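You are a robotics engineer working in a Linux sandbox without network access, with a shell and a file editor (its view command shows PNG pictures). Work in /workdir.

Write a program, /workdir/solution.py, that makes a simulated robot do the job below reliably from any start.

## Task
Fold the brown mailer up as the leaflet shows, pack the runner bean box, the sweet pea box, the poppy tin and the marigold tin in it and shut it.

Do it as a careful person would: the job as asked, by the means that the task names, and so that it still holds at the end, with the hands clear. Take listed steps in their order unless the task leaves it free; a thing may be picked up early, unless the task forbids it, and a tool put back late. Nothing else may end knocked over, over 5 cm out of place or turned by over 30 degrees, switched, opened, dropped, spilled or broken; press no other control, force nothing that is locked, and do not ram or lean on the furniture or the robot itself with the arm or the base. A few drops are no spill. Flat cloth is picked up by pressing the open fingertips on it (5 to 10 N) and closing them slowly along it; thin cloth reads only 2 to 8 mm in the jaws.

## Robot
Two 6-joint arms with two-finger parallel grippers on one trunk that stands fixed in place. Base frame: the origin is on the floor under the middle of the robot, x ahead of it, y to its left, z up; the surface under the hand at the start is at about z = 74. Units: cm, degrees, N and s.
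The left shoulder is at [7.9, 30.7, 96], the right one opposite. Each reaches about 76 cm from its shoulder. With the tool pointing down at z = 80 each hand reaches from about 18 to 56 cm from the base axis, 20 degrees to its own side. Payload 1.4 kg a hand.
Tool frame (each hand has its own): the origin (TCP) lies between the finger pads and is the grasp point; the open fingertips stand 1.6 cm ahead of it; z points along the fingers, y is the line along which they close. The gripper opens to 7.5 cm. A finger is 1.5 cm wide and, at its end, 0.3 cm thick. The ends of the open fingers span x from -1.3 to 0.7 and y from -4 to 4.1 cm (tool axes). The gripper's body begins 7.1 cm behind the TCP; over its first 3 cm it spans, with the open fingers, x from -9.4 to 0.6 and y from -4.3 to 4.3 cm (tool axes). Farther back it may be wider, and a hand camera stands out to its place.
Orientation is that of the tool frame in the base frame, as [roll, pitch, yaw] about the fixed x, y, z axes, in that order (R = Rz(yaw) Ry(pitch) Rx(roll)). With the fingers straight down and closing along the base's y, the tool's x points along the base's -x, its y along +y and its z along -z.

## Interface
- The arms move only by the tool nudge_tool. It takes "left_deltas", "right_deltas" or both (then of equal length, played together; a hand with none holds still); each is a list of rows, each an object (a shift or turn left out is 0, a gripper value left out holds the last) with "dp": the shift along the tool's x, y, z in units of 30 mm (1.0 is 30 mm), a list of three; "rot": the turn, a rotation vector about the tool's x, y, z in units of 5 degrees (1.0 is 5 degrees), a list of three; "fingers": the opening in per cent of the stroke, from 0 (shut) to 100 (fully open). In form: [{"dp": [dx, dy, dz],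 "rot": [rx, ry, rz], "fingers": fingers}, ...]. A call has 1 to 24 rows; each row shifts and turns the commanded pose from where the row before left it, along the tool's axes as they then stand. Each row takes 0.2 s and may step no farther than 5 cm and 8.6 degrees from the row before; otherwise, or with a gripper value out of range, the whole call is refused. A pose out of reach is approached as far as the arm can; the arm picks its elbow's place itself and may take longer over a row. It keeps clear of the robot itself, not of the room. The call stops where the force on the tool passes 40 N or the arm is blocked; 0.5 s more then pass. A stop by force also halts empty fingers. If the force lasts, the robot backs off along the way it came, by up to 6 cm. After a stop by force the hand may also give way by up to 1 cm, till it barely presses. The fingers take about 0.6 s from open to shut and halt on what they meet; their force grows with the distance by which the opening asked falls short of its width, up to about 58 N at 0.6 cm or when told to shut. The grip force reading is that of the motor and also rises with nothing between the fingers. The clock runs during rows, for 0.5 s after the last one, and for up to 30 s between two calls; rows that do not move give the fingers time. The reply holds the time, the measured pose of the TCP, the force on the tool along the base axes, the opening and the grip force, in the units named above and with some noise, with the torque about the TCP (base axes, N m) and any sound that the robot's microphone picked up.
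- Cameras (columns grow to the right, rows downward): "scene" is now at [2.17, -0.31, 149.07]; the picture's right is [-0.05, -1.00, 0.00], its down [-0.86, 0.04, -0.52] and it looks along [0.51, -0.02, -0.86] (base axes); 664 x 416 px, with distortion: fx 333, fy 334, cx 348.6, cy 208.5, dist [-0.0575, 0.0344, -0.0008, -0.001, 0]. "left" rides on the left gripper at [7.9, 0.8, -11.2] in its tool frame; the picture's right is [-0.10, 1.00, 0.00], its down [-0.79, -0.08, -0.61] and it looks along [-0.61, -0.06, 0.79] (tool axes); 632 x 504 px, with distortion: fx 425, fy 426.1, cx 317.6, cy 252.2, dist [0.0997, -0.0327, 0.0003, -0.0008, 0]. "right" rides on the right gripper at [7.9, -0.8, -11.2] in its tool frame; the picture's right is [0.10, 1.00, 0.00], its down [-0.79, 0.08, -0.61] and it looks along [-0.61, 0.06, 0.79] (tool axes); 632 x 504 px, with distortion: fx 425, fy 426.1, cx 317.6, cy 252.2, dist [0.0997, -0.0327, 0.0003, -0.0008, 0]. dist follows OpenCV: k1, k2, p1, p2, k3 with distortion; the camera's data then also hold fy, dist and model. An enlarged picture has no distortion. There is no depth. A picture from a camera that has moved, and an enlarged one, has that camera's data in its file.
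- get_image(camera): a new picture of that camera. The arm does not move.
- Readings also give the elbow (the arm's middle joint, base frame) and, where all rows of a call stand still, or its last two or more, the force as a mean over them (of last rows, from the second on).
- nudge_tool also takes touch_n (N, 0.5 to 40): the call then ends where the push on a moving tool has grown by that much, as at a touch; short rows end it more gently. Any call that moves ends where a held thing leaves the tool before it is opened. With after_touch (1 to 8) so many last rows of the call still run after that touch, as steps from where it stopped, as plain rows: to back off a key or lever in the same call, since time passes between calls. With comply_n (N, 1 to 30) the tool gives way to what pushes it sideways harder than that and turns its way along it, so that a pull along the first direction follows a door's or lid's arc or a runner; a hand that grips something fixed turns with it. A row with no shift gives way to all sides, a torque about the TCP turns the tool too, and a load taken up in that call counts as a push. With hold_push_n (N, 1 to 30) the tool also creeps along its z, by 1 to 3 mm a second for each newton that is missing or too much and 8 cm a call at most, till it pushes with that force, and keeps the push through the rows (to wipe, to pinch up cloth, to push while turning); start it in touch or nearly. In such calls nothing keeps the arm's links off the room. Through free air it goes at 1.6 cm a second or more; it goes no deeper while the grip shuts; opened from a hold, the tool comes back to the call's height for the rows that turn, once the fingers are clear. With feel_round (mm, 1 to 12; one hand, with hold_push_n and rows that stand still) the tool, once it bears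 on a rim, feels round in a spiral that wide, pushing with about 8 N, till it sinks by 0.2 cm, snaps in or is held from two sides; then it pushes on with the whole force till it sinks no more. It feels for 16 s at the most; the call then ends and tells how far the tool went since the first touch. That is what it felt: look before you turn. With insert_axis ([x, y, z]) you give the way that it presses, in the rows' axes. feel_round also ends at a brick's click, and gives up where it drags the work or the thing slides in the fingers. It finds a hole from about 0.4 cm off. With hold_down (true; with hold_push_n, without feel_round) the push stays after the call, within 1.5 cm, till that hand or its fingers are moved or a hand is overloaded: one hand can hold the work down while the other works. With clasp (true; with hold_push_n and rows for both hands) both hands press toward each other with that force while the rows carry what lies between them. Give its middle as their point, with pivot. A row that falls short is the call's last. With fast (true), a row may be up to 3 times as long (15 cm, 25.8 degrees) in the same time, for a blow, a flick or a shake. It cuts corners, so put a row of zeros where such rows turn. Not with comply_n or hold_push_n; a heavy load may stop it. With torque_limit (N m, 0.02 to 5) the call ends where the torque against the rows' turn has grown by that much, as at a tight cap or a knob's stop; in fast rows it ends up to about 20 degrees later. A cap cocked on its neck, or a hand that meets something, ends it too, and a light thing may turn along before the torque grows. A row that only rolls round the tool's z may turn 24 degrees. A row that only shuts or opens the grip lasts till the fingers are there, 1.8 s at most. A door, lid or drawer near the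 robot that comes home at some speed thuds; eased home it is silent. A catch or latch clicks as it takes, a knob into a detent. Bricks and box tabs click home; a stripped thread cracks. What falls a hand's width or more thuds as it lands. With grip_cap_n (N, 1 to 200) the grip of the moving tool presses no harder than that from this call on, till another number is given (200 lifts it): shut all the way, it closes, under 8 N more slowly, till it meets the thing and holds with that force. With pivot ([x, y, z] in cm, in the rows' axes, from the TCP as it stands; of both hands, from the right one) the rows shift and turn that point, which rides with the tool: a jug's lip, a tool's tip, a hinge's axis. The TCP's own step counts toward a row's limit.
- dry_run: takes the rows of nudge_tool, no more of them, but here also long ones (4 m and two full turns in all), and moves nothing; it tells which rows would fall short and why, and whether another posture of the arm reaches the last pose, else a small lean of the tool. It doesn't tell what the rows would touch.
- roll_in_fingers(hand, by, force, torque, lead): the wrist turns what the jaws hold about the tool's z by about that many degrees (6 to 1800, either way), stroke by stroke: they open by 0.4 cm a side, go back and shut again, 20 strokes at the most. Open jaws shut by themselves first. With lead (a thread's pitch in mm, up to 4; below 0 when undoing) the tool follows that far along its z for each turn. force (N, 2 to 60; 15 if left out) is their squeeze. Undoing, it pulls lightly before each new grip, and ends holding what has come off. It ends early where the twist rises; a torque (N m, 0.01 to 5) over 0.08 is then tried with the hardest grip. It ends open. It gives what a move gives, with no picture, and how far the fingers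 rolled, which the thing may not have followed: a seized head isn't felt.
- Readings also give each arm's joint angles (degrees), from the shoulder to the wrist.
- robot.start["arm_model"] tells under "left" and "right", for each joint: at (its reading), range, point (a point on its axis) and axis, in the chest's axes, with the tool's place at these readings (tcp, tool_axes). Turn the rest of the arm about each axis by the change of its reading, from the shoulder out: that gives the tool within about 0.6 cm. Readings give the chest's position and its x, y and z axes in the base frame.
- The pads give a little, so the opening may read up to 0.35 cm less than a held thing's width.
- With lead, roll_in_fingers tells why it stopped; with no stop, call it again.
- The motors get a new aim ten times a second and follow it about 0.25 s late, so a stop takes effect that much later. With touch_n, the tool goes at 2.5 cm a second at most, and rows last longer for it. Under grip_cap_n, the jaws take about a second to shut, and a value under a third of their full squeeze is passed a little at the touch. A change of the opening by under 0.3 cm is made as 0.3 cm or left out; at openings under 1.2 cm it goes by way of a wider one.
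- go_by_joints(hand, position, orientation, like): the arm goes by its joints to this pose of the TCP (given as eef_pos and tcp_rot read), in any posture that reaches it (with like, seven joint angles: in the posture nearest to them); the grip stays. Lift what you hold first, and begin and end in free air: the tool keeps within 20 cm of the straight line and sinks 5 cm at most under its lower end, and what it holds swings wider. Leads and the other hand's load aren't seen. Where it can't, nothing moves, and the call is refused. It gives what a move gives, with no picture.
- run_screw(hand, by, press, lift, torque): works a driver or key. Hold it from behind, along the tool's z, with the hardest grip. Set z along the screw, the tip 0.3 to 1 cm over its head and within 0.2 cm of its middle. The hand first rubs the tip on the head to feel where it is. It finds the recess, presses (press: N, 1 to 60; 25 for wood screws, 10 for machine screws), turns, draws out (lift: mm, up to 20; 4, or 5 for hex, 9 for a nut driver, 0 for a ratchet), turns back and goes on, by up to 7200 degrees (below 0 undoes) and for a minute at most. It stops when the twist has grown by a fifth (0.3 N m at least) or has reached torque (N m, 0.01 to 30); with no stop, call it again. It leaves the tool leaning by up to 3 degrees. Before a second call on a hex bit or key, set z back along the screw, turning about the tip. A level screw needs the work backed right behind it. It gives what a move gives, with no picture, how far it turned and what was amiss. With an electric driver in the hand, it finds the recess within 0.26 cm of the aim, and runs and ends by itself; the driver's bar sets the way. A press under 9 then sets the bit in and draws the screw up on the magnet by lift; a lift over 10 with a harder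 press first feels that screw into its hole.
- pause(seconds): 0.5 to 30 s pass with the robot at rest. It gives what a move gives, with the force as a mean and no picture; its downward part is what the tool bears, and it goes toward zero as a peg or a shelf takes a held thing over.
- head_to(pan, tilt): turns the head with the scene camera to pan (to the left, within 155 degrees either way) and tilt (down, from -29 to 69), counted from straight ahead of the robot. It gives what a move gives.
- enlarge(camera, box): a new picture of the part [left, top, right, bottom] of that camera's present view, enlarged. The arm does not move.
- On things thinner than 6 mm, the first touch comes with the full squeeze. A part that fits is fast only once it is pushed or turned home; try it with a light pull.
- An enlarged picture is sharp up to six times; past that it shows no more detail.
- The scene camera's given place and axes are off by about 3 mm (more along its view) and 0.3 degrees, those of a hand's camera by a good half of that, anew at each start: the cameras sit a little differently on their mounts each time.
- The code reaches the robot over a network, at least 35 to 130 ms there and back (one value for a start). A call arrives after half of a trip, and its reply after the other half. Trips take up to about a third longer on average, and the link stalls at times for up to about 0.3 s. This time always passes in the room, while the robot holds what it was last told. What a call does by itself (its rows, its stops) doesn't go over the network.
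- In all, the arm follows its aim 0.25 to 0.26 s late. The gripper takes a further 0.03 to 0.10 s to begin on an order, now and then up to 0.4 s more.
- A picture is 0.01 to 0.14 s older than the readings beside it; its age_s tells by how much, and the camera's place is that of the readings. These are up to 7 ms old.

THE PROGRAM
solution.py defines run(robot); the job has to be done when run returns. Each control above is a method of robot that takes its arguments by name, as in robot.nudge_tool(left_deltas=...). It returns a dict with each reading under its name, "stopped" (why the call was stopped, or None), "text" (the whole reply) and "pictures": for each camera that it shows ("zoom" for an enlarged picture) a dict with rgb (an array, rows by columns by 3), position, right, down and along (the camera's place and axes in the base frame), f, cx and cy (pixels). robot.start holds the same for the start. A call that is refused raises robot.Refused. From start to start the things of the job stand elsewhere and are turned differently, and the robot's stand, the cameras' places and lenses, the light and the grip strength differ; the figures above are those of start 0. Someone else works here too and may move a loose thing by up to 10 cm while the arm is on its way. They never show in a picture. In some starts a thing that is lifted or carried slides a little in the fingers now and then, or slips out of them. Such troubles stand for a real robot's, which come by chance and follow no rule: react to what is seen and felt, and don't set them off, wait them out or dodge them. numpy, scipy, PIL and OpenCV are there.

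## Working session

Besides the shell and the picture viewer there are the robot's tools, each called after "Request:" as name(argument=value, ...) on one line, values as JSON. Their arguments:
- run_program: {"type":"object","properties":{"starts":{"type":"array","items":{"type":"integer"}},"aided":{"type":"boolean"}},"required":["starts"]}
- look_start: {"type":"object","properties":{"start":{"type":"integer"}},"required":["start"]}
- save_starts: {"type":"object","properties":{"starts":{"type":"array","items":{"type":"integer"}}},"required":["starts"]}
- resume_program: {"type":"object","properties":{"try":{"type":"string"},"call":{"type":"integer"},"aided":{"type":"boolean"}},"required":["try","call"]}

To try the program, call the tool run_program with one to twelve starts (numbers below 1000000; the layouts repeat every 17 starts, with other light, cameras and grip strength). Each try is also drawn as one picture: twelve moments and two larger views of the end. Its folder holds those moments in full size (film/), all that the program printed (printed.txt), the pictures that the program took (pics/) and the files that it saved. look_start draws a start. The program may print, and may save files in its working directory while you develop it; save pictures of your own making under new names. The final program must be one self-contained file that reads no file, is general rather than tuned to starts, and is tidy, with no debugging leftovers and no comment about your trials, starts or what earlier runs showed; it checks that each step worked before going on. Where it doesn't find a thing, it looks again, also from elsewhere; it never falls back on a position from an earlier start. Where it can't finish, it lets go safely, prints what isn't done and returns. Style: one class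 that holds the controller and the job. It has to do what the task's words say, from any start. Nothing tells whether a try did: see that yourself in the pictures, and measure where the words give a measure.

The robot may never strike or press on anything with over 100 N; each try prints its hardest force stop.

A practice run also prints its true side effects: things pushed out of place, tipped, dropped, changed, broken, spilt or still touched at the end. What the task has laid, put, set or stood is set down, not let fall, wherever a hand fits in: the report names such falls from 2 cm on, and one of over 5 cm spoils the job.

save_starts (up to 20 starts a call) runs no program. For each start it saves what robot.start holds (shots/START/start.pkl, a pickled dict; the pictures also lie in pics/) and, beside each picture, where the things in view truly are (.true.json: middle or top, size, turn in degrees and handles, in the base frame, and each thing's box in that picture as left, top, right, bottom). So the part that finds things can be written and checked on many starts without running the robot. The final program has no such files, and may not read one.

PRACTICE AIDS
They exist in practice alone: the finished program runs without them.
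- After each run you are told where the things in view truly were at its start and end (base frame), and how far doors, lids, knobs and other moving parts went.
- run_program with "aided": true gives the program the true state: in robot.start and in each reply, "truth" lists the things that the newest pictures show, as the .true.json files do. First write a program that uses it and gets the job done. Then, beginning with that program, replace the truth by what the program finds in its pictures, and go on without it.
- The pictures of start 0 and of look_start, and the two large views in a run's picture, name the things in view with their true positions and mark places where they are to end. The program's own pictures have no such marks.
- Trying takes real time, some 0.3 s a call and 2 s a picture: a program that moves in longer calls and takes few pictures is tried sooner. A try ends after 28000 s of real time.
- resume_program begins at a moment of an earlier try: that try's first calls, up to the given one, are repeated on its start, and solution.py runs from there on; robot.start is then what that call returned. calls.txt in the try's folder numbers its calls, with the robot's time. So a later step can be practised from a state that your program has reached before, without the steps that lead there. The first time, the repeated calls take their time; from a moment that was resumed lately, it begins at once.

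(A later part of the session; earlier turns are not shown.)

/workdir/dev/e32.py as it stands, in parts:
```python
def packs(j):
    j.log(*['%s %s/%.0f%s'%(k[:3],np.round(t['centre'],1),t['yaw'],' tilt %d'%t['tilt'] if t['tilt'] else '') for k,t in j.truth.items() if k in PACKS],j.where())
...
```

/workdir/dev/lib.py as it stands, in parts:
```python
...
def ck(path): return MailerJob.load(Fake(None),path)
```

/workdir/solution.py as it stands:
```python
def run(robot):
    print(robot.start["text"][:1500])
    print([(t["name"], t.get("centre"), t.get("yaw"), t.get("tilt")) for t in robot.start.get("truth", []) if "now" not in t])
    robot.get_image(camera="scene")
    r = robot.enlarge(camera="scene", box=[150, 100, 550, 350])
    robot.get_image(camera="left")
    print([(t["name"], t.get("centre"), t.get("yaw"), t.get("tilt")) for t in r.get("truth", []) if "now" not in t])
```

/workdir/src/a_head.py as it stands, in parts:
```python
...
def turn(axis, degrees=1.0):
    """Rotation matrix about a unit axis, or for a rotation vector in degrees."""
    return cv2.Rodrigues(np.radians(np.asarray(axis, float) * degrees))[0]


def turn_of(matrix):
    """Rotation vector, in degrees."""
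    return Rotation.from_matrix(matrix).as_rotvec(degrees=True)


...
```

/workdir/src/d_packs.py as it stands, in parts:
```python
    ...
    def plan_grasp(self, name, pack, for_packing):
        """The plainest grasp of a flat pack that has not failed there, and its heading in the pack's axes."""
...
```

Request:
resume_program(try="141_start379", call=313, aided=true)

```text
start 379: the program ran to its end; ended at 730 s after 3 calls; force stops 0; side effects: none; picture: runs/146_start379/film.png
truly, at the start (base frame, cm): brown mailer middle [44.4, 10.1, 74.1], turned -32.0 degrees; runner bean box middle [50.3, 44.9, 75.0], turned 175.0 degrees; brown mailer inside top [44.6, 10.5, 74.3], turned -32.0 degrees; sweet pea box middle [34.1, 42.3, 74.9], turned -149.0 degrees; poppy tin middle [52.3, -28.1, 74.8], turned 91.0 degrees; marigold tin middle [51.0, -16.0, 74.8], turned 45.0 degrees; brown mailer left inner wall middle [28.1, 20.6, 74.1], turned to 0.0 degrees (shut 90.0, open 0.0); brown mailer left wall top middle [30.7, 18.9, 74.1], turned to 0.0 degrees (shut 90.0, open 0.0); brown mailer left outer wall middle [33.5, 17.1, 74.1], turned to -0.0 degrees (shut 90.0, open 0.0); brown mailer left back ear middle [38.6, 23.8, 74.1], turned to 0.0 degrees (shut 90.0, open 0.0); brown mailer left lid wing middle [44.2, 30.5, 74.1], turned to 0.0 degrees (shut 90.0, open 0.0); brown mailer left front ear middle [29.6, 9.6, 74.1], turned to -0.0 degrees (shut 90.0, open 0.0); brown mailer back wall middle [49.0, 17.4, 74.1], turned to -0.0 degrees (shut 90.0, open 0.0); brown mailer lid middle [53.5, 24.4, 74.1], turned to -0.0 degrees (shut 90.0, open 0.0); brown mailer front wall middle [39.9, 3.0, 74.1], turned to 0.0 degrees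 (shut 90.0, open 0.0); brown mailer tuck flap middle [57.8, 31.2, 74.1], turned to -0.0 degrees (shut 90.0, open 0.0)
truly, at the end (base frame, cm): brown mailer middle [40.7, 3.6, 74.1], turned -86.0 degrees; runner bean box middle [40.6, 7.1, 75.3], turned -176.0 degrees; brown mailer inside top [41.1, 3.6, 74.3], turned -86.0 degrees; sweet pea box middle [40.9, 0.7, 75.2], turned -178.0 degrees; poppy tin middle [37.7, -43.2, 74.8], turned -23.0 degrees; marigold tin middle [51.7, -43.2, 74.8], turned -16.0 degrees; brown mailer left lid wing middle [45.9, 15.0, 85.5], turned to 0.1 degrees (shut 90.0, open 0.0); brown mailer left wall top middle [40.1, 13.3, 80.0], turned to 83.2 degrees (shut 90.0, open 0.0); brown mailer left outer wall middle [40.1, 13.7, 77.1], turned to 89.5 degrees (shut 90.0, open 0.0); brown mailer left inner wall middle [40.1, 13.0, 77.2], turned to 96.1 degrees (shut 90.0, open 0.0); brown mailer right lid wing middle [47.3, -7.1, 85.5], turned to 0.3 degrees (shut 90.0, open 0.0)
truly, parts that move: brown mailer left inner wall turns from 90 (shut) to 0 (open) degrees: 0 at the start, 0 to 96.1 on the way, 96.1 at the end; brown mailer left wall top turns from 90 (shut) to 0 (open) degrees: 0 at the start, 0 to 83.2 on the way, 83.2 at the end; brown mailer left outer wall turns from 90 (shut) to 0 (open) degrees: -0 at the start, -0 to 89.5 on the way, 89.5 at the end; brown mailer left back ear turns from 90 (shut) to 0 (open) degrees: 0 at the start, 0 to 0 on the way, 0 at the end; brown mailer left lid wing turns from 90 (shut) to 0 (open) degrees: 0 at the start, 0 to 0.1 on the way, 0.1 at the end; brown mailer left front ear turns from 90 (shut) to 0 (open) degrees: -0 at the start, -0 to -0 on the way, -0 at the end; brown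 mailer back wall turns from 90 (shut) to 0 (open) degrees: -0 at the start, -0 to 89.3 on the way, 89.3 at the end; brown mailer lid turns from 90 (shut) to 0 (open) degrees: -0 at the start, -1 to -0 on the way, -1 at the end
time: 730.3
left_eef_pos: [25.59, 45.97, 97.53]
left_tcp_rot: [179.2, -0.4, 179.0]
left_ft_force: [0.3, -0.5, -0.2]
left_moment: [0.02, -0.02, 0.01]
left_finger_gap: 7.5
left_gripper_force: 0.0
left_joint angles: [-33.0, 3.3, 0.0, 102.3, 74.2, 90.9, -34.0]
left_elbow: [8.99, 31.89, 122.39]
right_eef_pos: [26.12, -46.0, 96.99]
right_tcp_rot: [180.0, 0.3, -179.7]
right_ft_force: [0.1, -0.8, -0.4]
right_moment: [-0.01, 0.02, -0.02]
right_finger_gap: 0.0
right_gripper_force: 36.3
right_joint angles: [-33.2, 4.3, 0.0, 102.4, 73.1, 89.8, -33.5]
right_elbow: [9.31, -32.22, 122.29]
left joints allow a turn about the tool's z of: [80.0, -160.0]
chest position: [-0.01, 0.01, 95.99]
chest axes: [[1.0, 0.0, 0.0], [0.0, 1.0, 0.0], [0.0, 0.0, 1.0]]
head pan, tilt: [-0.1, 62.1]
[('brown mailer', [40.7, 3.6, 74.1], -86.0, 0), ('runner bean box', [40.6, 7.1, 75.3], -176.0, 0), ('brown mailer inside', None, -86.0, None), ('sweet pea box', [40.9, 0.7, 75.2], -178.0, 0), ('poppy tin', [37.7, -43.2, 74.8], -23.0, 0), ('marigold tin', [51.7, -43.2, 74.8], -16.0, 0)]
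[('brown mailer', [40.7, 3.6, 74.1], -86.0, 0), ('runner bean box', [40.6, 7.1, 75.3], -176.0, 0), ('brown mailer inside', None, -86.0, None), ('sweet pea box', [40.9, 0.7, 75.2], -178.0, 0), ('poppy tin', [37.7, -43.2, 74.8], -23.0, 0), ('marigold tin', [51.7, -43.2, 74.8], -16.0, 0)]
```

View /workdir/runs/141_start379/film/11_743s.png

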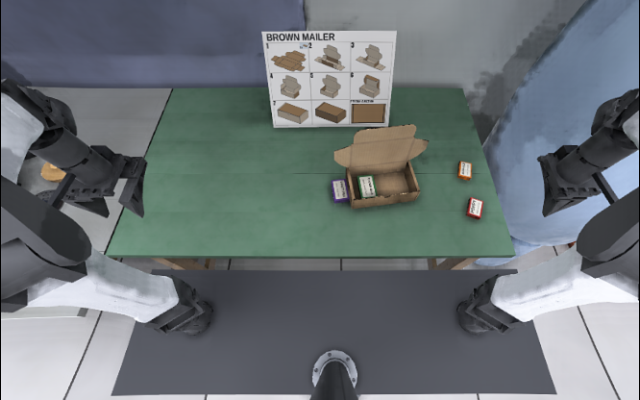

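```bash
cd /workdir && cat src/h_lid.py; cat dev/x1.py
```

```text
    # ----- Shutting -----

    def drag(self):
        """Grip the front wall from over a locked side, and drag the mailer back to its place."""
        hand, place = self.locked[-1], self.facing_place()
        swing = turn(Z, np.clip(wrap(-90 - turn_of(self.axes)[2]), -20, 20))
        self.hold_front(hand, 0)
        tip, axes = self.aim[hand][:2]
        beyond = place + 0.7 * unit(place - self.origin)
        self.go({hand: [(beyond + swing @ (tip - self.origin), swing @ axes)]}, step=1, swing=3)
        self.origin, self.axes = place, swing @ self.axes
        self.st("dragged", hand)
        self.leave_front(hand)

    def square_up(self):
        """Bring the locked mailer back: turn and centre it between the hands, or else move it in or out."""
        place, askew = self.facing_place(), wrap(-90 - turn_of(self.axes)[2])
        clasp = abs(askew) > 6 or abs(place[1] - self.origin[1]) > 1.5
        wall = np.sign(self.origin[0] - place[0])
        if not clasp and self.angles["lid"] < 12:
            return self.drag()

        def approach(side):
            if clasp:
                return [Waypoint(self.at(side * u, 0, 3), self.tool(-52 * side, 12, (side, 0)), 7.5,
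                                 -push * side * self.axes[:, 0]) for u, push in ((14.3, 0), (10.8, 0), (10.8, 6))]
            axes = self.tool(-60 * side, -7 * wall, (side * (wall < 0), -1))
            return [Waypoint(self.at(side * u, wall * v, 3), axes, 0) for u, v in ((16, 9.5), (8, 9.5), (8, 6.6))]

        self.go({hand: self.way_to(hand, *approach(side)[0][:3]) for hand, side in SIDE.items()})
        self.go({hand: approach(side)[1:] for hand, side in SIDE.items()}, step=1)
        self.st("clasped", *HANDS)
        self.axes = self.axes @ turn(Z, np.clip(askew, -25, 25))
        self.origin = np.where((not clasp, clasp, False), place, self.origin)
        self.go({hand: approach(side)[::-1] for hand, side in SIDE.items()}, step=1, swing=3)
        self.st("left", *HANDS)

    def astride(self, hand, panel, u, v, angles, lean, opening, back=0.0):
        """A waypoint with a finger on each face of a panel, the hand leaning out to its own side."""
        rotation, _ = folded({**self.angles, **angles})[panel]
        inward = Y if panel == "front" else -Y
        axes = self.axes @ rotation @ turn(Z, SIDE[hand] * lean * inward[1]) @ frame(inward, SIDE[hand] * X)
        point = self.on(panel, SIDE[hand] * u, v, angles, axes, opening, off=0)
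        return point._replace(tip=point.tip - back * axes[:, 2])

    def grip_card(self, hand, point, approach):
        """Come up to a panel from the given side and grip it."""
        self.go({hand: self.way_to(hand, point.tip + approach, point.axes, point.opening) + [point]})
        self.go({hand: [(None, None, 0)]})
        self.st("gripped %.2f" % self.gap(hand), hand)
        if not 0.1 < self.gap(hand) < 0.5:
            raise Interrupted("the card is not between the fingers")

    def hold_front(self, hand, force=9):
        """Grip the front wall above the packs, and press the mailer on the table by it."""
        self.grip_card(hand, self.astride(hand, "front", 4.7, -9.7, {}, 55, 3), 5 * Z)
        self.go({hand: [self.aim[hand]._replace(push=-force * Z)]})

    def leave_front(self, hand):
        tip, axes = self.aim[hand][:2]
        self.go({hand: [(tip, axes, 0)] * 2 + [(tip, axes, 2.5)] * 3 + [(tip + 5 * Z, axes)]})

    def crease_wing(self, hand):
        """Bend a wing in as far as the fingers have room, then pinch it flat on the lid so that it stays square."""
        name = hand + " wing"

        def wing(angle, opening=0, back=0.0):
            return self.astride(hand, name, 11.7, 17.5, {name: angle}, 60, opening, back)

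        def lid(u, opening, behind, push=0.0):
            point = self.astride(hand, "lid", u, 17, {}, 63, opening)
            ahead = self.axes @ folded(self.angles)["lid"][0][:, 2]
            return point._replace(tip=point.tip + (opening / 2 - behind) * ahead,
                                  push=-push * SIDE[hand] * self.axes[:, 0])

        self.face_robot()
        first = self.angles[name]
        self.hold_front(OTHER[hand])
        if first < 55:
            self.grip_card(hand, wing(first, 5), -5 * wing(first).axes[:, 2])
            self.angles[name] = 62
            self.go({hand: [wing(angle) for angle in range(10, 116, 15) if angle > first]}, swing=7.6)
            self.st("twisted", *HANDS)
            self.robot.pause(seconds=12)
            self.go({hand: [wing(angle) for angle in (105, 90, 75, 61)]}, swing=7.6)
            self.go({hand: [wing(61, 3), wing(61, 3, 5), lid(14.5, 4.4, 1.5)]})
        else:
            self.go({hand: self.way_to(hand, *lid(14.5, 4.4, 1.5)[:3])})
        self.st("wing free", hand)
        self.angles[name] = 96
        self.go({hand: [lid(*stage) for stage in ((11, 4.4, 1.5, 1), (8.4, 4.4, 1.5, 4), (7.5, 3.7, 0.8, 4),
                                                  (5.8, 2.8, 0.6, 2), (5.6, 1.1, 0.35), (5.6, 1.1, 0.35))]}, step=0.8)
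        self.st("wing pinched %.2f" % self.gap(hand), *HANDS)
        self.robot.pause(seconds=14)
        self.go({hand: [lid(u, 3.4, 0.8) for u in (5.6, 9, 13)]}, step=1.5)
        self.leave_front(OTHER[hand])

    def crease_flap(self):
        """Bend the tuck flap in, but only so far that it will spring out against the front wall."""
        def flap(lid, angle, opening=0, back=0.0):
            return self.astride("right", "flap", 4, 24.3, {"lid": lid, "flap": angle}, 45, opening, back)

        self.face_robot()
        angle = self.angles["flap"]
        first = flap(self.angles["lid"], angle, 5)
        self.hold_front("left")
        self.grip_card("right", first, -5 * first.axes[:, 2])
        self.angles["flap"] = 48
        self.go({"right": [flap(-a / 8, a) for a in range(15, 91, 15) if a > angle]}, swing=6)
        self.st("twisted", *HANDS)
        self.robot.pause(seconds=14)
        self.go({"right": [flap(-4, 75), flap(0, 55), flap(0, 52, 3), flap(0, 52, 3, 8)]}, swing=6)
        self.leave_front("left")

    def tuck(self):
        """One hand stands behind the back wall; the other swings the lid down by its flap.

        While the front finger bends the flap in past the rim, the rear one keeps the lid from rising.
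        """
        def flap(lid, angle, opening=6.0, press=0.0, off=0.25):
            point = self.on("flap", 1.3, 25.8, {"lid": lid, "flap": angle}, self.tool(18, 27, (-1, 0)),
                            opening, press, off=off)
            return self.by_pad(point, -self.axes[:, 1])

        def top(lid, press, opening=7):
            point = self.on("lid", 1, 19.3, {"lid": lid}, self.tool(18, 8, (-1, 0)), opening, press, off=0.3)
            return self.by_pad(point, self.axes[:, 1])

        def stop(push=0.0, u=0.9, v=6.7):
            return Waypoint(self.at(u, v, 3.5), self.tool(-58, -7), 0, -push * self.axes[:, 1])

        self.face_robot()
        start, bent = self.angles["lid"], self.angles["flap"]
        self.go({"right": self.way_to("right", stop(u=16, v=7).tip + 5 * Z, stop().axes, 0)
                 + [stop(u=11, v=7.9), stop(v=7.9), stop()],
                 "left": self.way_to("left", *flap(start, bent, off=4)[:3]) + [flap(start, bent, off=1)]})
        self.st("ready", *HANDS)
        self.angles.update(lid=91, flap=88)
        for lid, angle, opening, press, push in ((10, 62, 6, 2, 0), (30, 72, 6, 2.5, 0), (44, 80, 5.8, 3.5, 0),
                                                 (50, 90, 4.3, 5, 2)):
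            if lid > start - 8:
                self.go({"left": [flap(lid, angle, opening, press)], "right": [stop(push)]}, step=1.2)
                self.st("lid %d %d" % (lid, angle), *HANDS)
        press = 6.0
        for lid in (54, 55, 56, 60, 65, 69):
            self.go({"left": [flap(lid, 112, 4.1, press)], "right": [stop(4)]}, step=1.2)
            self.st("lid %d %.1f lag %.1f" % (lid, press, self.lag("left") @ self.axes[:, 1]), "left")
            press = np.clip(press + 1.1 * (0.4 - self.lag("left") @ self.axes[:, 1]), 3, 8.5)
        self.go({"left": [top(72, 4, 4.2), top(74, 4)], "right": [stop(2), stop()]}, step=1)
        self.st("taken", *HANDS)
        self.go({"left": [top(90, force) for force in (4, 8, 14, 18)]}, step=1)
        self.st("pressed", "left")
        self.robot.pause(seconds=6)
        self.go({"left": [top(90, 0), top(50, 0), (self.at(0, -4, 23), None)],
                 "right": [stop(v=7.9), stop(u=11, v=7.9)]}, step=1.5)
STAGES='prep clear walls ears side1 side2 pack crease shut'.split()
def lean(toward,deg,x): return frame(-Z*cos(deg)+toward*sin(deg),x)
def uvw(j,h): return j.axes.T@(j.tip(h)[0]-j.origin)
def guarded(f):
    def run(robot):
        import traceback
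        try: f(robot)
        except Exception as e:
            open('log.txt','a').write(traceback.format_exc()); print('FAILED',repr(e))
        cv2.imwrite('end.png',robot.enlarge(camera='scene',box=[170,60,520,330])['pictures']['zoom']['rgb'][:,:,::-1])
    return run
def chain(j,after=None,until=None):
    S=dict(zip(STAGES,j.steps().values()))
    for n in STAGES[STAGES.index(after)+1 if after else 0:STAGES.index(until)+1 if until else None]:
        S[n](); j.save(n)
```

```bash
cd /workdir && sed -n 150,302p src/c_vision.py; grep -n "PACKS\|GENTLE\|LOOKOUTS" -A0 src/a_head.py; sed -n '/^PACKS/,/^$/p' src/a_head.py
```

```text
    def refine(self, likeness, guess, expected, sizes):
        """The best state near a guess, and its score. A panel whose expected angles differ may be at any."""
        loose = np.ptp(expected, axis=0) > 10
        least, most = np.transpose([(-9, 9), (-9, 9), (-30, 30)] + [FOLD_RANGE[name.split()[-1]] for name in PANELS])
        u, v, yaw, *rest = np.eye(len(least))
        bend = dict(zip(PANELS, rest))
        for hand in self.locked:
            for name in locked_side(hand):
                bend[name] *= 0
        bend["floor"] *= guess.angles["floor"] > 0
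        ways = [0.1 * u, 0.1 * v, 0.4 * yaw, 0.4 * yaw + 0.1 * u, *bend.values(), bend["floor"] + bend["back"],
                bend["back"] - 1.5 * bend["lid"], bend["lid"] - 3 * bend["flap"],
                0.1 * v - 0.5 * bend["back"] + bend["front"],
                *(bend[hand + " outer"] - 2 * bend[hand + " top"] for hand in HANDS)]

        def state(x):
            return State(guess.origin + guess.axes[:, :2] @ x[:2], guess.axes @ turn(Z, x[2]),
                         dict(zip(PANELS, x[3:])))

        def rated(x):
            x = np.clip(x, least, most)
            doubt = np.hypot(3, np.abs(x[3:] - expected).min(0) / 3) - 3
            return likeness(state(x)) - np.where(loose, np.minimum(doubt, 2), doubt).sum(), x

        def along(way, steps):
            tried = [rated(best[1] + step * way) for step in steps if way.any()]
            return max([best] + tried, key=lambda found: found[0])

        best = rated(np.r_[0.0, 0, 0, [guess.angles[name] for name in PANELS]])
        for way in (v, u, 3 * yaw, v, u) if sizes[0] > 4 else ():
            best = along(way, np.arange(-3.2, 3.3, 0.4))
        for size in sizes:
            for _ in range(5):
                before = best
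                for way in ways:
                    best = along(way, (-size, size))
                if best is before:
                    break
                best = along(best[1] - before[1], (0.5, 1, 2))
            for way, free, believed in zip(rest, loose, expected[0]) if size in (8, 2, 1) else ():
                now = best[1] @ way
                jumps = np.r_[now + vec(-6, -4, 4, 6), believed + vec(-4, -2, 0, 2)]
                best = along(way, (np.arange(-28 + size, 125, 4) if free else jumps) - now)
        return best[0], state(best[1])

    def look(self, *outcomes):
        """Find the mailer's pose and angles: as believed, as last seen, or with one of these outcomes."""
        self.park()
        guesses = [self.state(), self.seen] + [self.state(**outcome) for outcome in outcomes]
        expected = np.array([[guess.angles[name] for name in PANELS] for guess in guesses])
        points = np.vstack([placed(panel_poses(guess), CORNERS) for guess in guesses])
        rng = np.random.default_rng(0)
        for margin, head in ((2.5, None), (10, None), (20, None), (10, HEAD_VIEWS[1]), (10, HEAD_VIEWS[2])):
            if head:
                self.robot.head_to(**head)
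                self.scene()
            picture = self.scene(points, margin)
            evidence = self.evidence(picture)
            score = likeness(picture, evidence)
            if margin > 5:
                strays = [State(origin + np.r_[rng.normal(0, margin / 2, 2), 0],
                                axes @ turn(Z, rng.normal(0, 2 * margin)), angles)
                          for origin, axes, angles in guesses for _ in range(500)]
                guesses = guesses + sorted(strays, key=score)[-4:]
            fits = guesses
            for sizes, keep in (((8, 4), 2), ((2, 1, 0.5), 1)):
                rated = sorted((self.refine(score, fit, expected, sizes) for fit in fits), key=lambda fit: -fit[0])
                fits = [fit for _, fit in rated[:keep]]
            found = fits[0]
            shape = silhouette(picture, panel_poses(found))
            left_out = cv2.erode(np.uint8((evidence > 0.9) & (shape == 0)), np.ones((5, 5)))
            bare = cv2.erode(np.uint8(self.colours(picture)[1] & (shape == 1)), np.ones((5, 5)))
            misfit = (left_out.sum() + bare.sum() + 1) / (np.sum(shape * (evidence > 0)) + 1)
            self.dev_look(picture, guesses, None, found, misfit)
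            if misfit < 0.02:
                self.origin, self.axes, self.angles = found
                self.seen = self.state()
                return
        raise Unfinished("the mailer was lost from sight")

    # ----- Calibrating the arms on the blank -----

    def is_free(self, hand, tip, axes, guess=None, floor=TABLE + 4):
        """Joint angles if the pose is in easy reach and clear of the table and the robot's stand."""
        tcp = tip - axes @ TIP
        camera, heel = tcp + axes @ (9, 0, -11), tcp + axes @ (-9, 0, -7)
        if min(camera[2], heel[2]) < floor + 2 or min(camera[0], heel[0]) < 23:
            return None
        angles, margin = self.inverse(hand, tcp, axes, guess)
        return angles if margin > 7 else None

    def calibration_poses(self, hand, count):
        """Varied poses from which the hand's camera sees much of the blank's outline."""
        rng = np.random.default_rng(0)
        outline = self.origin + along_edges(OUTLINE, 1.0)[0] @ self.axes[:, :2].T
        poses = []
        for _ in range(3000):
            tip = vec(rng.uniform(30, 46), -SIDE[hand] * rng.uniform(-4, 26), rng.uniform(81, 87))
            axes = turn(np.r_[rng.uniform(-38, 38, 2), 0]) @ turn(Z, rng.uniform(-90, 90)) @ DOWN
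            camera = posed(self.lens[hand], *self.true_camera(hand, tip - axes @ TIP, axes))
            pixels = project(camera, outline)
            pixels = pixels[in_view(camera, pixels, 10) & (pixels[:, 1] < 300)]
            if len(pixels) > 55 and np.sqrt(np.linalg.eigvalsh(np.cov(pixels.T))[0]) > 55:
                angles = self.is_free(hand, tip, axes)
                if angles is not None and np.all(np.abs(angles[3:] - (15, 90, 0)) < (60, 55, 85)):
                    poses.append((angles, tip, axes))
            if len(poses) == 60:
                break
        chosen = poses[:1]
        while len(chosen) < min(count, len(poses)):
            chosen.append(max(poses, key=lambda p: min(np.linalg.norm(p[0] - c[0]) for c in chosen)))
        return [pose[1:] for pose in sorted(chosen, key=lambda p: p[0][5])]

    def fit_errors(self, hand, views):
        """Fit the arm's errors to views (joint angles, camera pose, weight). Gives the worst miss."""
        terms = []
        for angles, (position, view), weight in views:
            lever = np.eye(6)
            lever[:3, 3:] = np.radians(np.cross(np.eye(3), 16 * view[:, 2]).T)
            spread = lever @ np.linalg.inv(weight) @ lever.T + np.diag([0.05] * 3 + [0.1] * 3) ** 2
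            terms.append((angles, self.gravity_torques(hand, angles), position, view, lever,
                          np.linalg.inv(np.linalg.cholesky(spread))))

        def misses(errors):
            out = [(errors - ERROR_MEAN) / ERROR_SPREAD]
            for angles, torques, position, view, lever, whiten in terms:
                pose = self.true_pose(hand, angles, errors, torques)
                at, axes = self.true_camera(hand, *pose, errors)
                spin = np.degrees(cv2.Rodrigues(axes @ view.T)[0].ravel())
                out.append(whiten @ lever @ np.r_[at - position, spin])
            return np.concatenate(out)

        fit = least_squares(misses, self.errors[hand], x_scale=10 * ERROR_SPREAD, max_nfev=8)
        self.errors[hand] = fit.x
        self.aim[hand] = Waypoint(*self.tip(hand, self.command[hand]))
        return np.linalg.norm(fit.fun[len(ERROR_MEAN):].reshape(-1, 6), axis=1).max()

    def calibrate(self, hand):
        """Learn where the hand truly is, from its camera's views of the blank."""
        for count in (8, 10, 12):
            views = []
            for tip, axes in self.calibration_poses(hand, count):
                self.move({hand: [(tip, axes, 0), (tip, axes)]})
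                if fitted := self.fit_view(self.hand_view(hand), self.origin, self.axes):
                    views.append((self.joints(hand), *fitted))
            self.park()
            before = self.origin
            self.find_blank()
            unmoved = np.linalg.norm(self.origin - before) < 0.15
            self.log("calibration", hand, len(views), (self.origin - before).round(2))
            if unmoved and len(views) >= 6 and self.fit_errors(hand, views) < 7:
                return
        raise Unfinished(f"the {hand} hand's camera did not make out the mailer")
29:LOOKOUTS = [(24, -2, 82.5, -135, 42, 0), (28, 28, 82.5, 90, 30, 0),
--
41:GENTLE_GRIP = 9  # N
--
100:PACKS = {"runner bean box": Kind((8.5, 5.2, 2.0), (-0.54, 0.51)),
PACKS = {"runner bean box": Kind((8.5, 5.2, 2.0), (-0.54, 0.51)),
         "sweet pea box": Kind((7.5, 4.8, 1.8), (0.37, -0.62)),
         "poppy tin": Kind((6.2, 4.2, 1.7), (1.05, 0.1)),
         "marigold tin": Kind((6.2, 4.2, 1.7), (0.55, 0.8))}
# A pack as it lies: the middle of its underside, its axes, and its size along them.
Pack = namedtuple("Pack", "foot axes size")
# A hand's hold on a pack: the fingertips' place and axes in the pack's axes, and its width there.
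Grasp = namedtuple("Grasp", "hand tip axes width")
```

```bash
cd /workdir && cp bak/final_141.py solution.py; cat dev/lib.py dev/sub.py; ls runs/*/side2.ck | tail -20; grep -h "CHECKPOINT side2" runs/*/log.txt | tail -12; cat dev/near2.py | head -30
```

```text
"""offline access to the src chunks"""
import glob,pickle,sys
src=''.join(open(f).read() for f in sorted(glob.glob('/workdir/src/[a-y]_*.py')))+open('/workdir/src/z_dev.py').read()+open('/workdir/dev/x1.py').read()
exec(compile(src,'all','exec'))
class Fake:
    class Refused(Exception): pass
    def __init__(s,start): s.start=start
def start(n): return pickle.load(open(f'/workdir/shots/{n}/start.pkl','rb'))
def ck(path): return MailerJob.load(Fake(None),path)
def sub(f,a,b,n=1):
    f='/workdir/src/'+f; s=open(f).read(); assert s.count(a)>=1,(f,a); assert n==0 or s.count(a)==1,(f,a,'many'); open(f,'w').write(s.replace(a,b))
def between(f,a,b,new):
    f='/workdir/src/'+f; s=open(f).read(); i=s.index(a); k=s.index(b,i) if b else len(s); open(f,'w').write(s[:i]+new+s[k:])
runs/102_start203/side2.ck
runs/102_start205/side2.ck
runs/102_start210/side2.ck
runs/102_start213/side2.ck
runs/102_start215/side2.ck
runs/102_start217/side2.ck
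runs/108_start200/side2.ck
runs/118_start200/side2.ck
runs/119_start1011/side2.ck
runs/119_start1012/side2.ck
runs/119_start1021/side2.ck
runs/119_start1022/side2.ck
runs/119_start1047/side2.ck
runs/119_start1052/side2.ck
runs/119_start1054/side2.ck
runs/119_start1084/side2.ck
runs/119_start302/side2.ck
runs/119_start303/side2.ck
runs/121_start317/side2.ck
runs/136_start350/side2.ck
[566/233] CHECKPOINT side2 119_start1011 call 233
[704/289] CHECKPOINT side2 119_start1012 call 289
[580/240] CHECKPOINT side2 119_start1021 call 240
[591/258] CHECKPOINT side2 119_start1022 call 258
[634/258] CHECKPOINT side2 119_start1047 call 258
[557/235] CHECKPOINT side2 119_start1052 call 235
[589/239] CHECKPOINT side2 119_start1054 call 239
[577/249] CHECKPOINT side2 119_start1084 call 249
[651/262] CHECKPOINT side2 119_start302 call 262
[638/265] CHECKPOINT side2 119_start303 call 265
[680/288] CHECKPOINT side2 121_start317 call 288
[659/266] CHECKPOINT side2 136_start350 call 266
import sys; sys.argv=sys.argv[:1]
exec(open('/workdir/dev/sim.py').read())
j=ck('102_start234/prep'); j.packs={}; j.top=np.array([(18.5,-68),(82,-68),(82,68),(18.5,68.)])
k=ck('102_start217/side2'); k.packs={}; k.top=j.top; k.origin[1]=0
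FING=np.array([(316,185),(270,290),(195,385),(110,420),(110,504),(570,504),(570,420),(440,385),(360,290)],np.float32)
box=np.array([*product((-3.2,3.2),(-3.2,3.2),(1.7,))])
ys=np.arange(-60,61,2)
def cover(hand,q,x):
    pic=posed(j.lens[hand],*j.true_camera(hand,*j.true_pose(hand,q))); out=[]; c=pic['position']
    for y in ys:
        P=box+(x,y,TABLE); px=project(pic,P)
        t=(c[2]-79.5)/(c[2]-P[:,2]); under=c[0]+t*(P[:,0]-c[0])
        out.append(in_view(pic,px,3).all() and all(cv2.pointPolygonTest(FING,tuple(map(float,p)),False)<0 for p in px) and np.all((under>15.4)|(np.abs(c[1]+t*(P[:,1]-c[1]))>43)) and np.linalg.norm(P[0]-c)<58)
    return np.array(out)
def rng(m):
    s=''.join('#' if v else '.' for v in m); return s
print(' '*34,''.join('|' if y%20==0 else ' ' for y in ys))
hand='left'; res=[]
obs=k.obstacles(hand)
for x,y,z,yaw,lean_ in product((24,26,28),(-4,0,4,20,26,32,38),(82,86,90),(-135,-125,90,100,110,120),(15,30,42)):
    axes=turn(Z,yaw)@turn(Y,-lean_)@DOWN
    q=j.reach(hand,vec(x,y,z),axes)
    if q is None: continue
    a,b=cover(hand,q,14),cover(hand,q,19)
    res.append(((x,y,z,yaw,lean_),a&b,k.clearance(hand,q,0,obs),j.clearance(hand,q,0,j.obstacles(hand)) if (a&b).sum()>8 else 0))
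import pickle; pickle.dump(res,open('/tmp/near2.pkl','wb'))
for safe in (3,):
    left=np.abs(ys)<=56; print('safe',safe)
    for _ in range(4):
        best=max((r for r in res if r[2]>safe and r[3]>3),key=lambda r:((r[1]|r[1][::-1])&left).sum()+.1*r[1].sum())
```

```bash
cd /workdir && cat > dev/wall1.py <<'E'
exec(open('/workdir/dev/lib.py').read())
j=ck('136_start350/side2'); j.log=lambda *a:None
print(j.origin,turn_of(j.axes),j.middle,{k:p.foot.round() for k,p in j.packs.items()},j.top.min(0),j.top.max(0))
class Done(Exception): pass
def mv(ways,**k): raise Done(list(ways)[0])
j.move=mv; j.way_to=lambda *a,**k:[]
name='sweet pea box'; size=vec(*PACKS[name].size); o0=j.origin.copy(); a0=j.axes.copy()
for shift in ((0,0),(4,-18),(0,-9),(0,9),(4,18)):
    j.origin=o0+vec(*shift,0); out=[]
    for u,v,yaw in [(s*u,v,y) for s in (1,-1) for u,v,y in ((12.7,0,90),(12.7,-3,90),(12.7,3,90),(14,0,0),(14,2,45),(15,0,90))]+[(u,-8.4,0) for u in (-6,0,6)]+[(0,-9.7,90)]:
        j.packs[name]=Pack(j.at(u,v,0),j.axes@turn(Z,yaw),size)
        if j.plan_grasp(name,j.packs[name],False): out.append('G'); continue
        try: (j.draw_out if j.packs[name].foot[0]<STAND_FRONT+7 else j.rake)(name)
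        except Done as d: out.append('r'+str(d)[0])
        except Unfinished: out.append('--')
    print(shift,' '.join('%-2s'%o for o in out))
E
time python3 dev/wall1.py
```

```text
[40.27  3.46 74.  ] [ -0.   -0.  -95.1] 3.375 {'runner bean box': array([40., 46., 74.]), 'sweet pea box': array([56., 42., 74.]), 'poppy tin': array([ 38., -43.,  74.]), 'marigold tin': array([ 52., -44.,  74.])} [ 22.5 -52.5] [92.5 66. ]
(0, 0) rr rr rr G  G  G  rl rl rl G  G  G  -- -- rr G 
(4, -18) rr rr rr G  G  G  -- -- -- G  G  G  -- -- -- G 
(0, -9) rr rr rr G  G  G  rl rl rl G  G  G  -- rr -- G 
(0, 9) -- -- rr G  G  G  rl rl rl G  G  G  -- -- -- G 
(4, 18) -- -- -- G  G  G  -- -- -- G  G  G  -- -- -- G 
real	0m6.661s
user	0m6.636s
sys	0m0.063s
```

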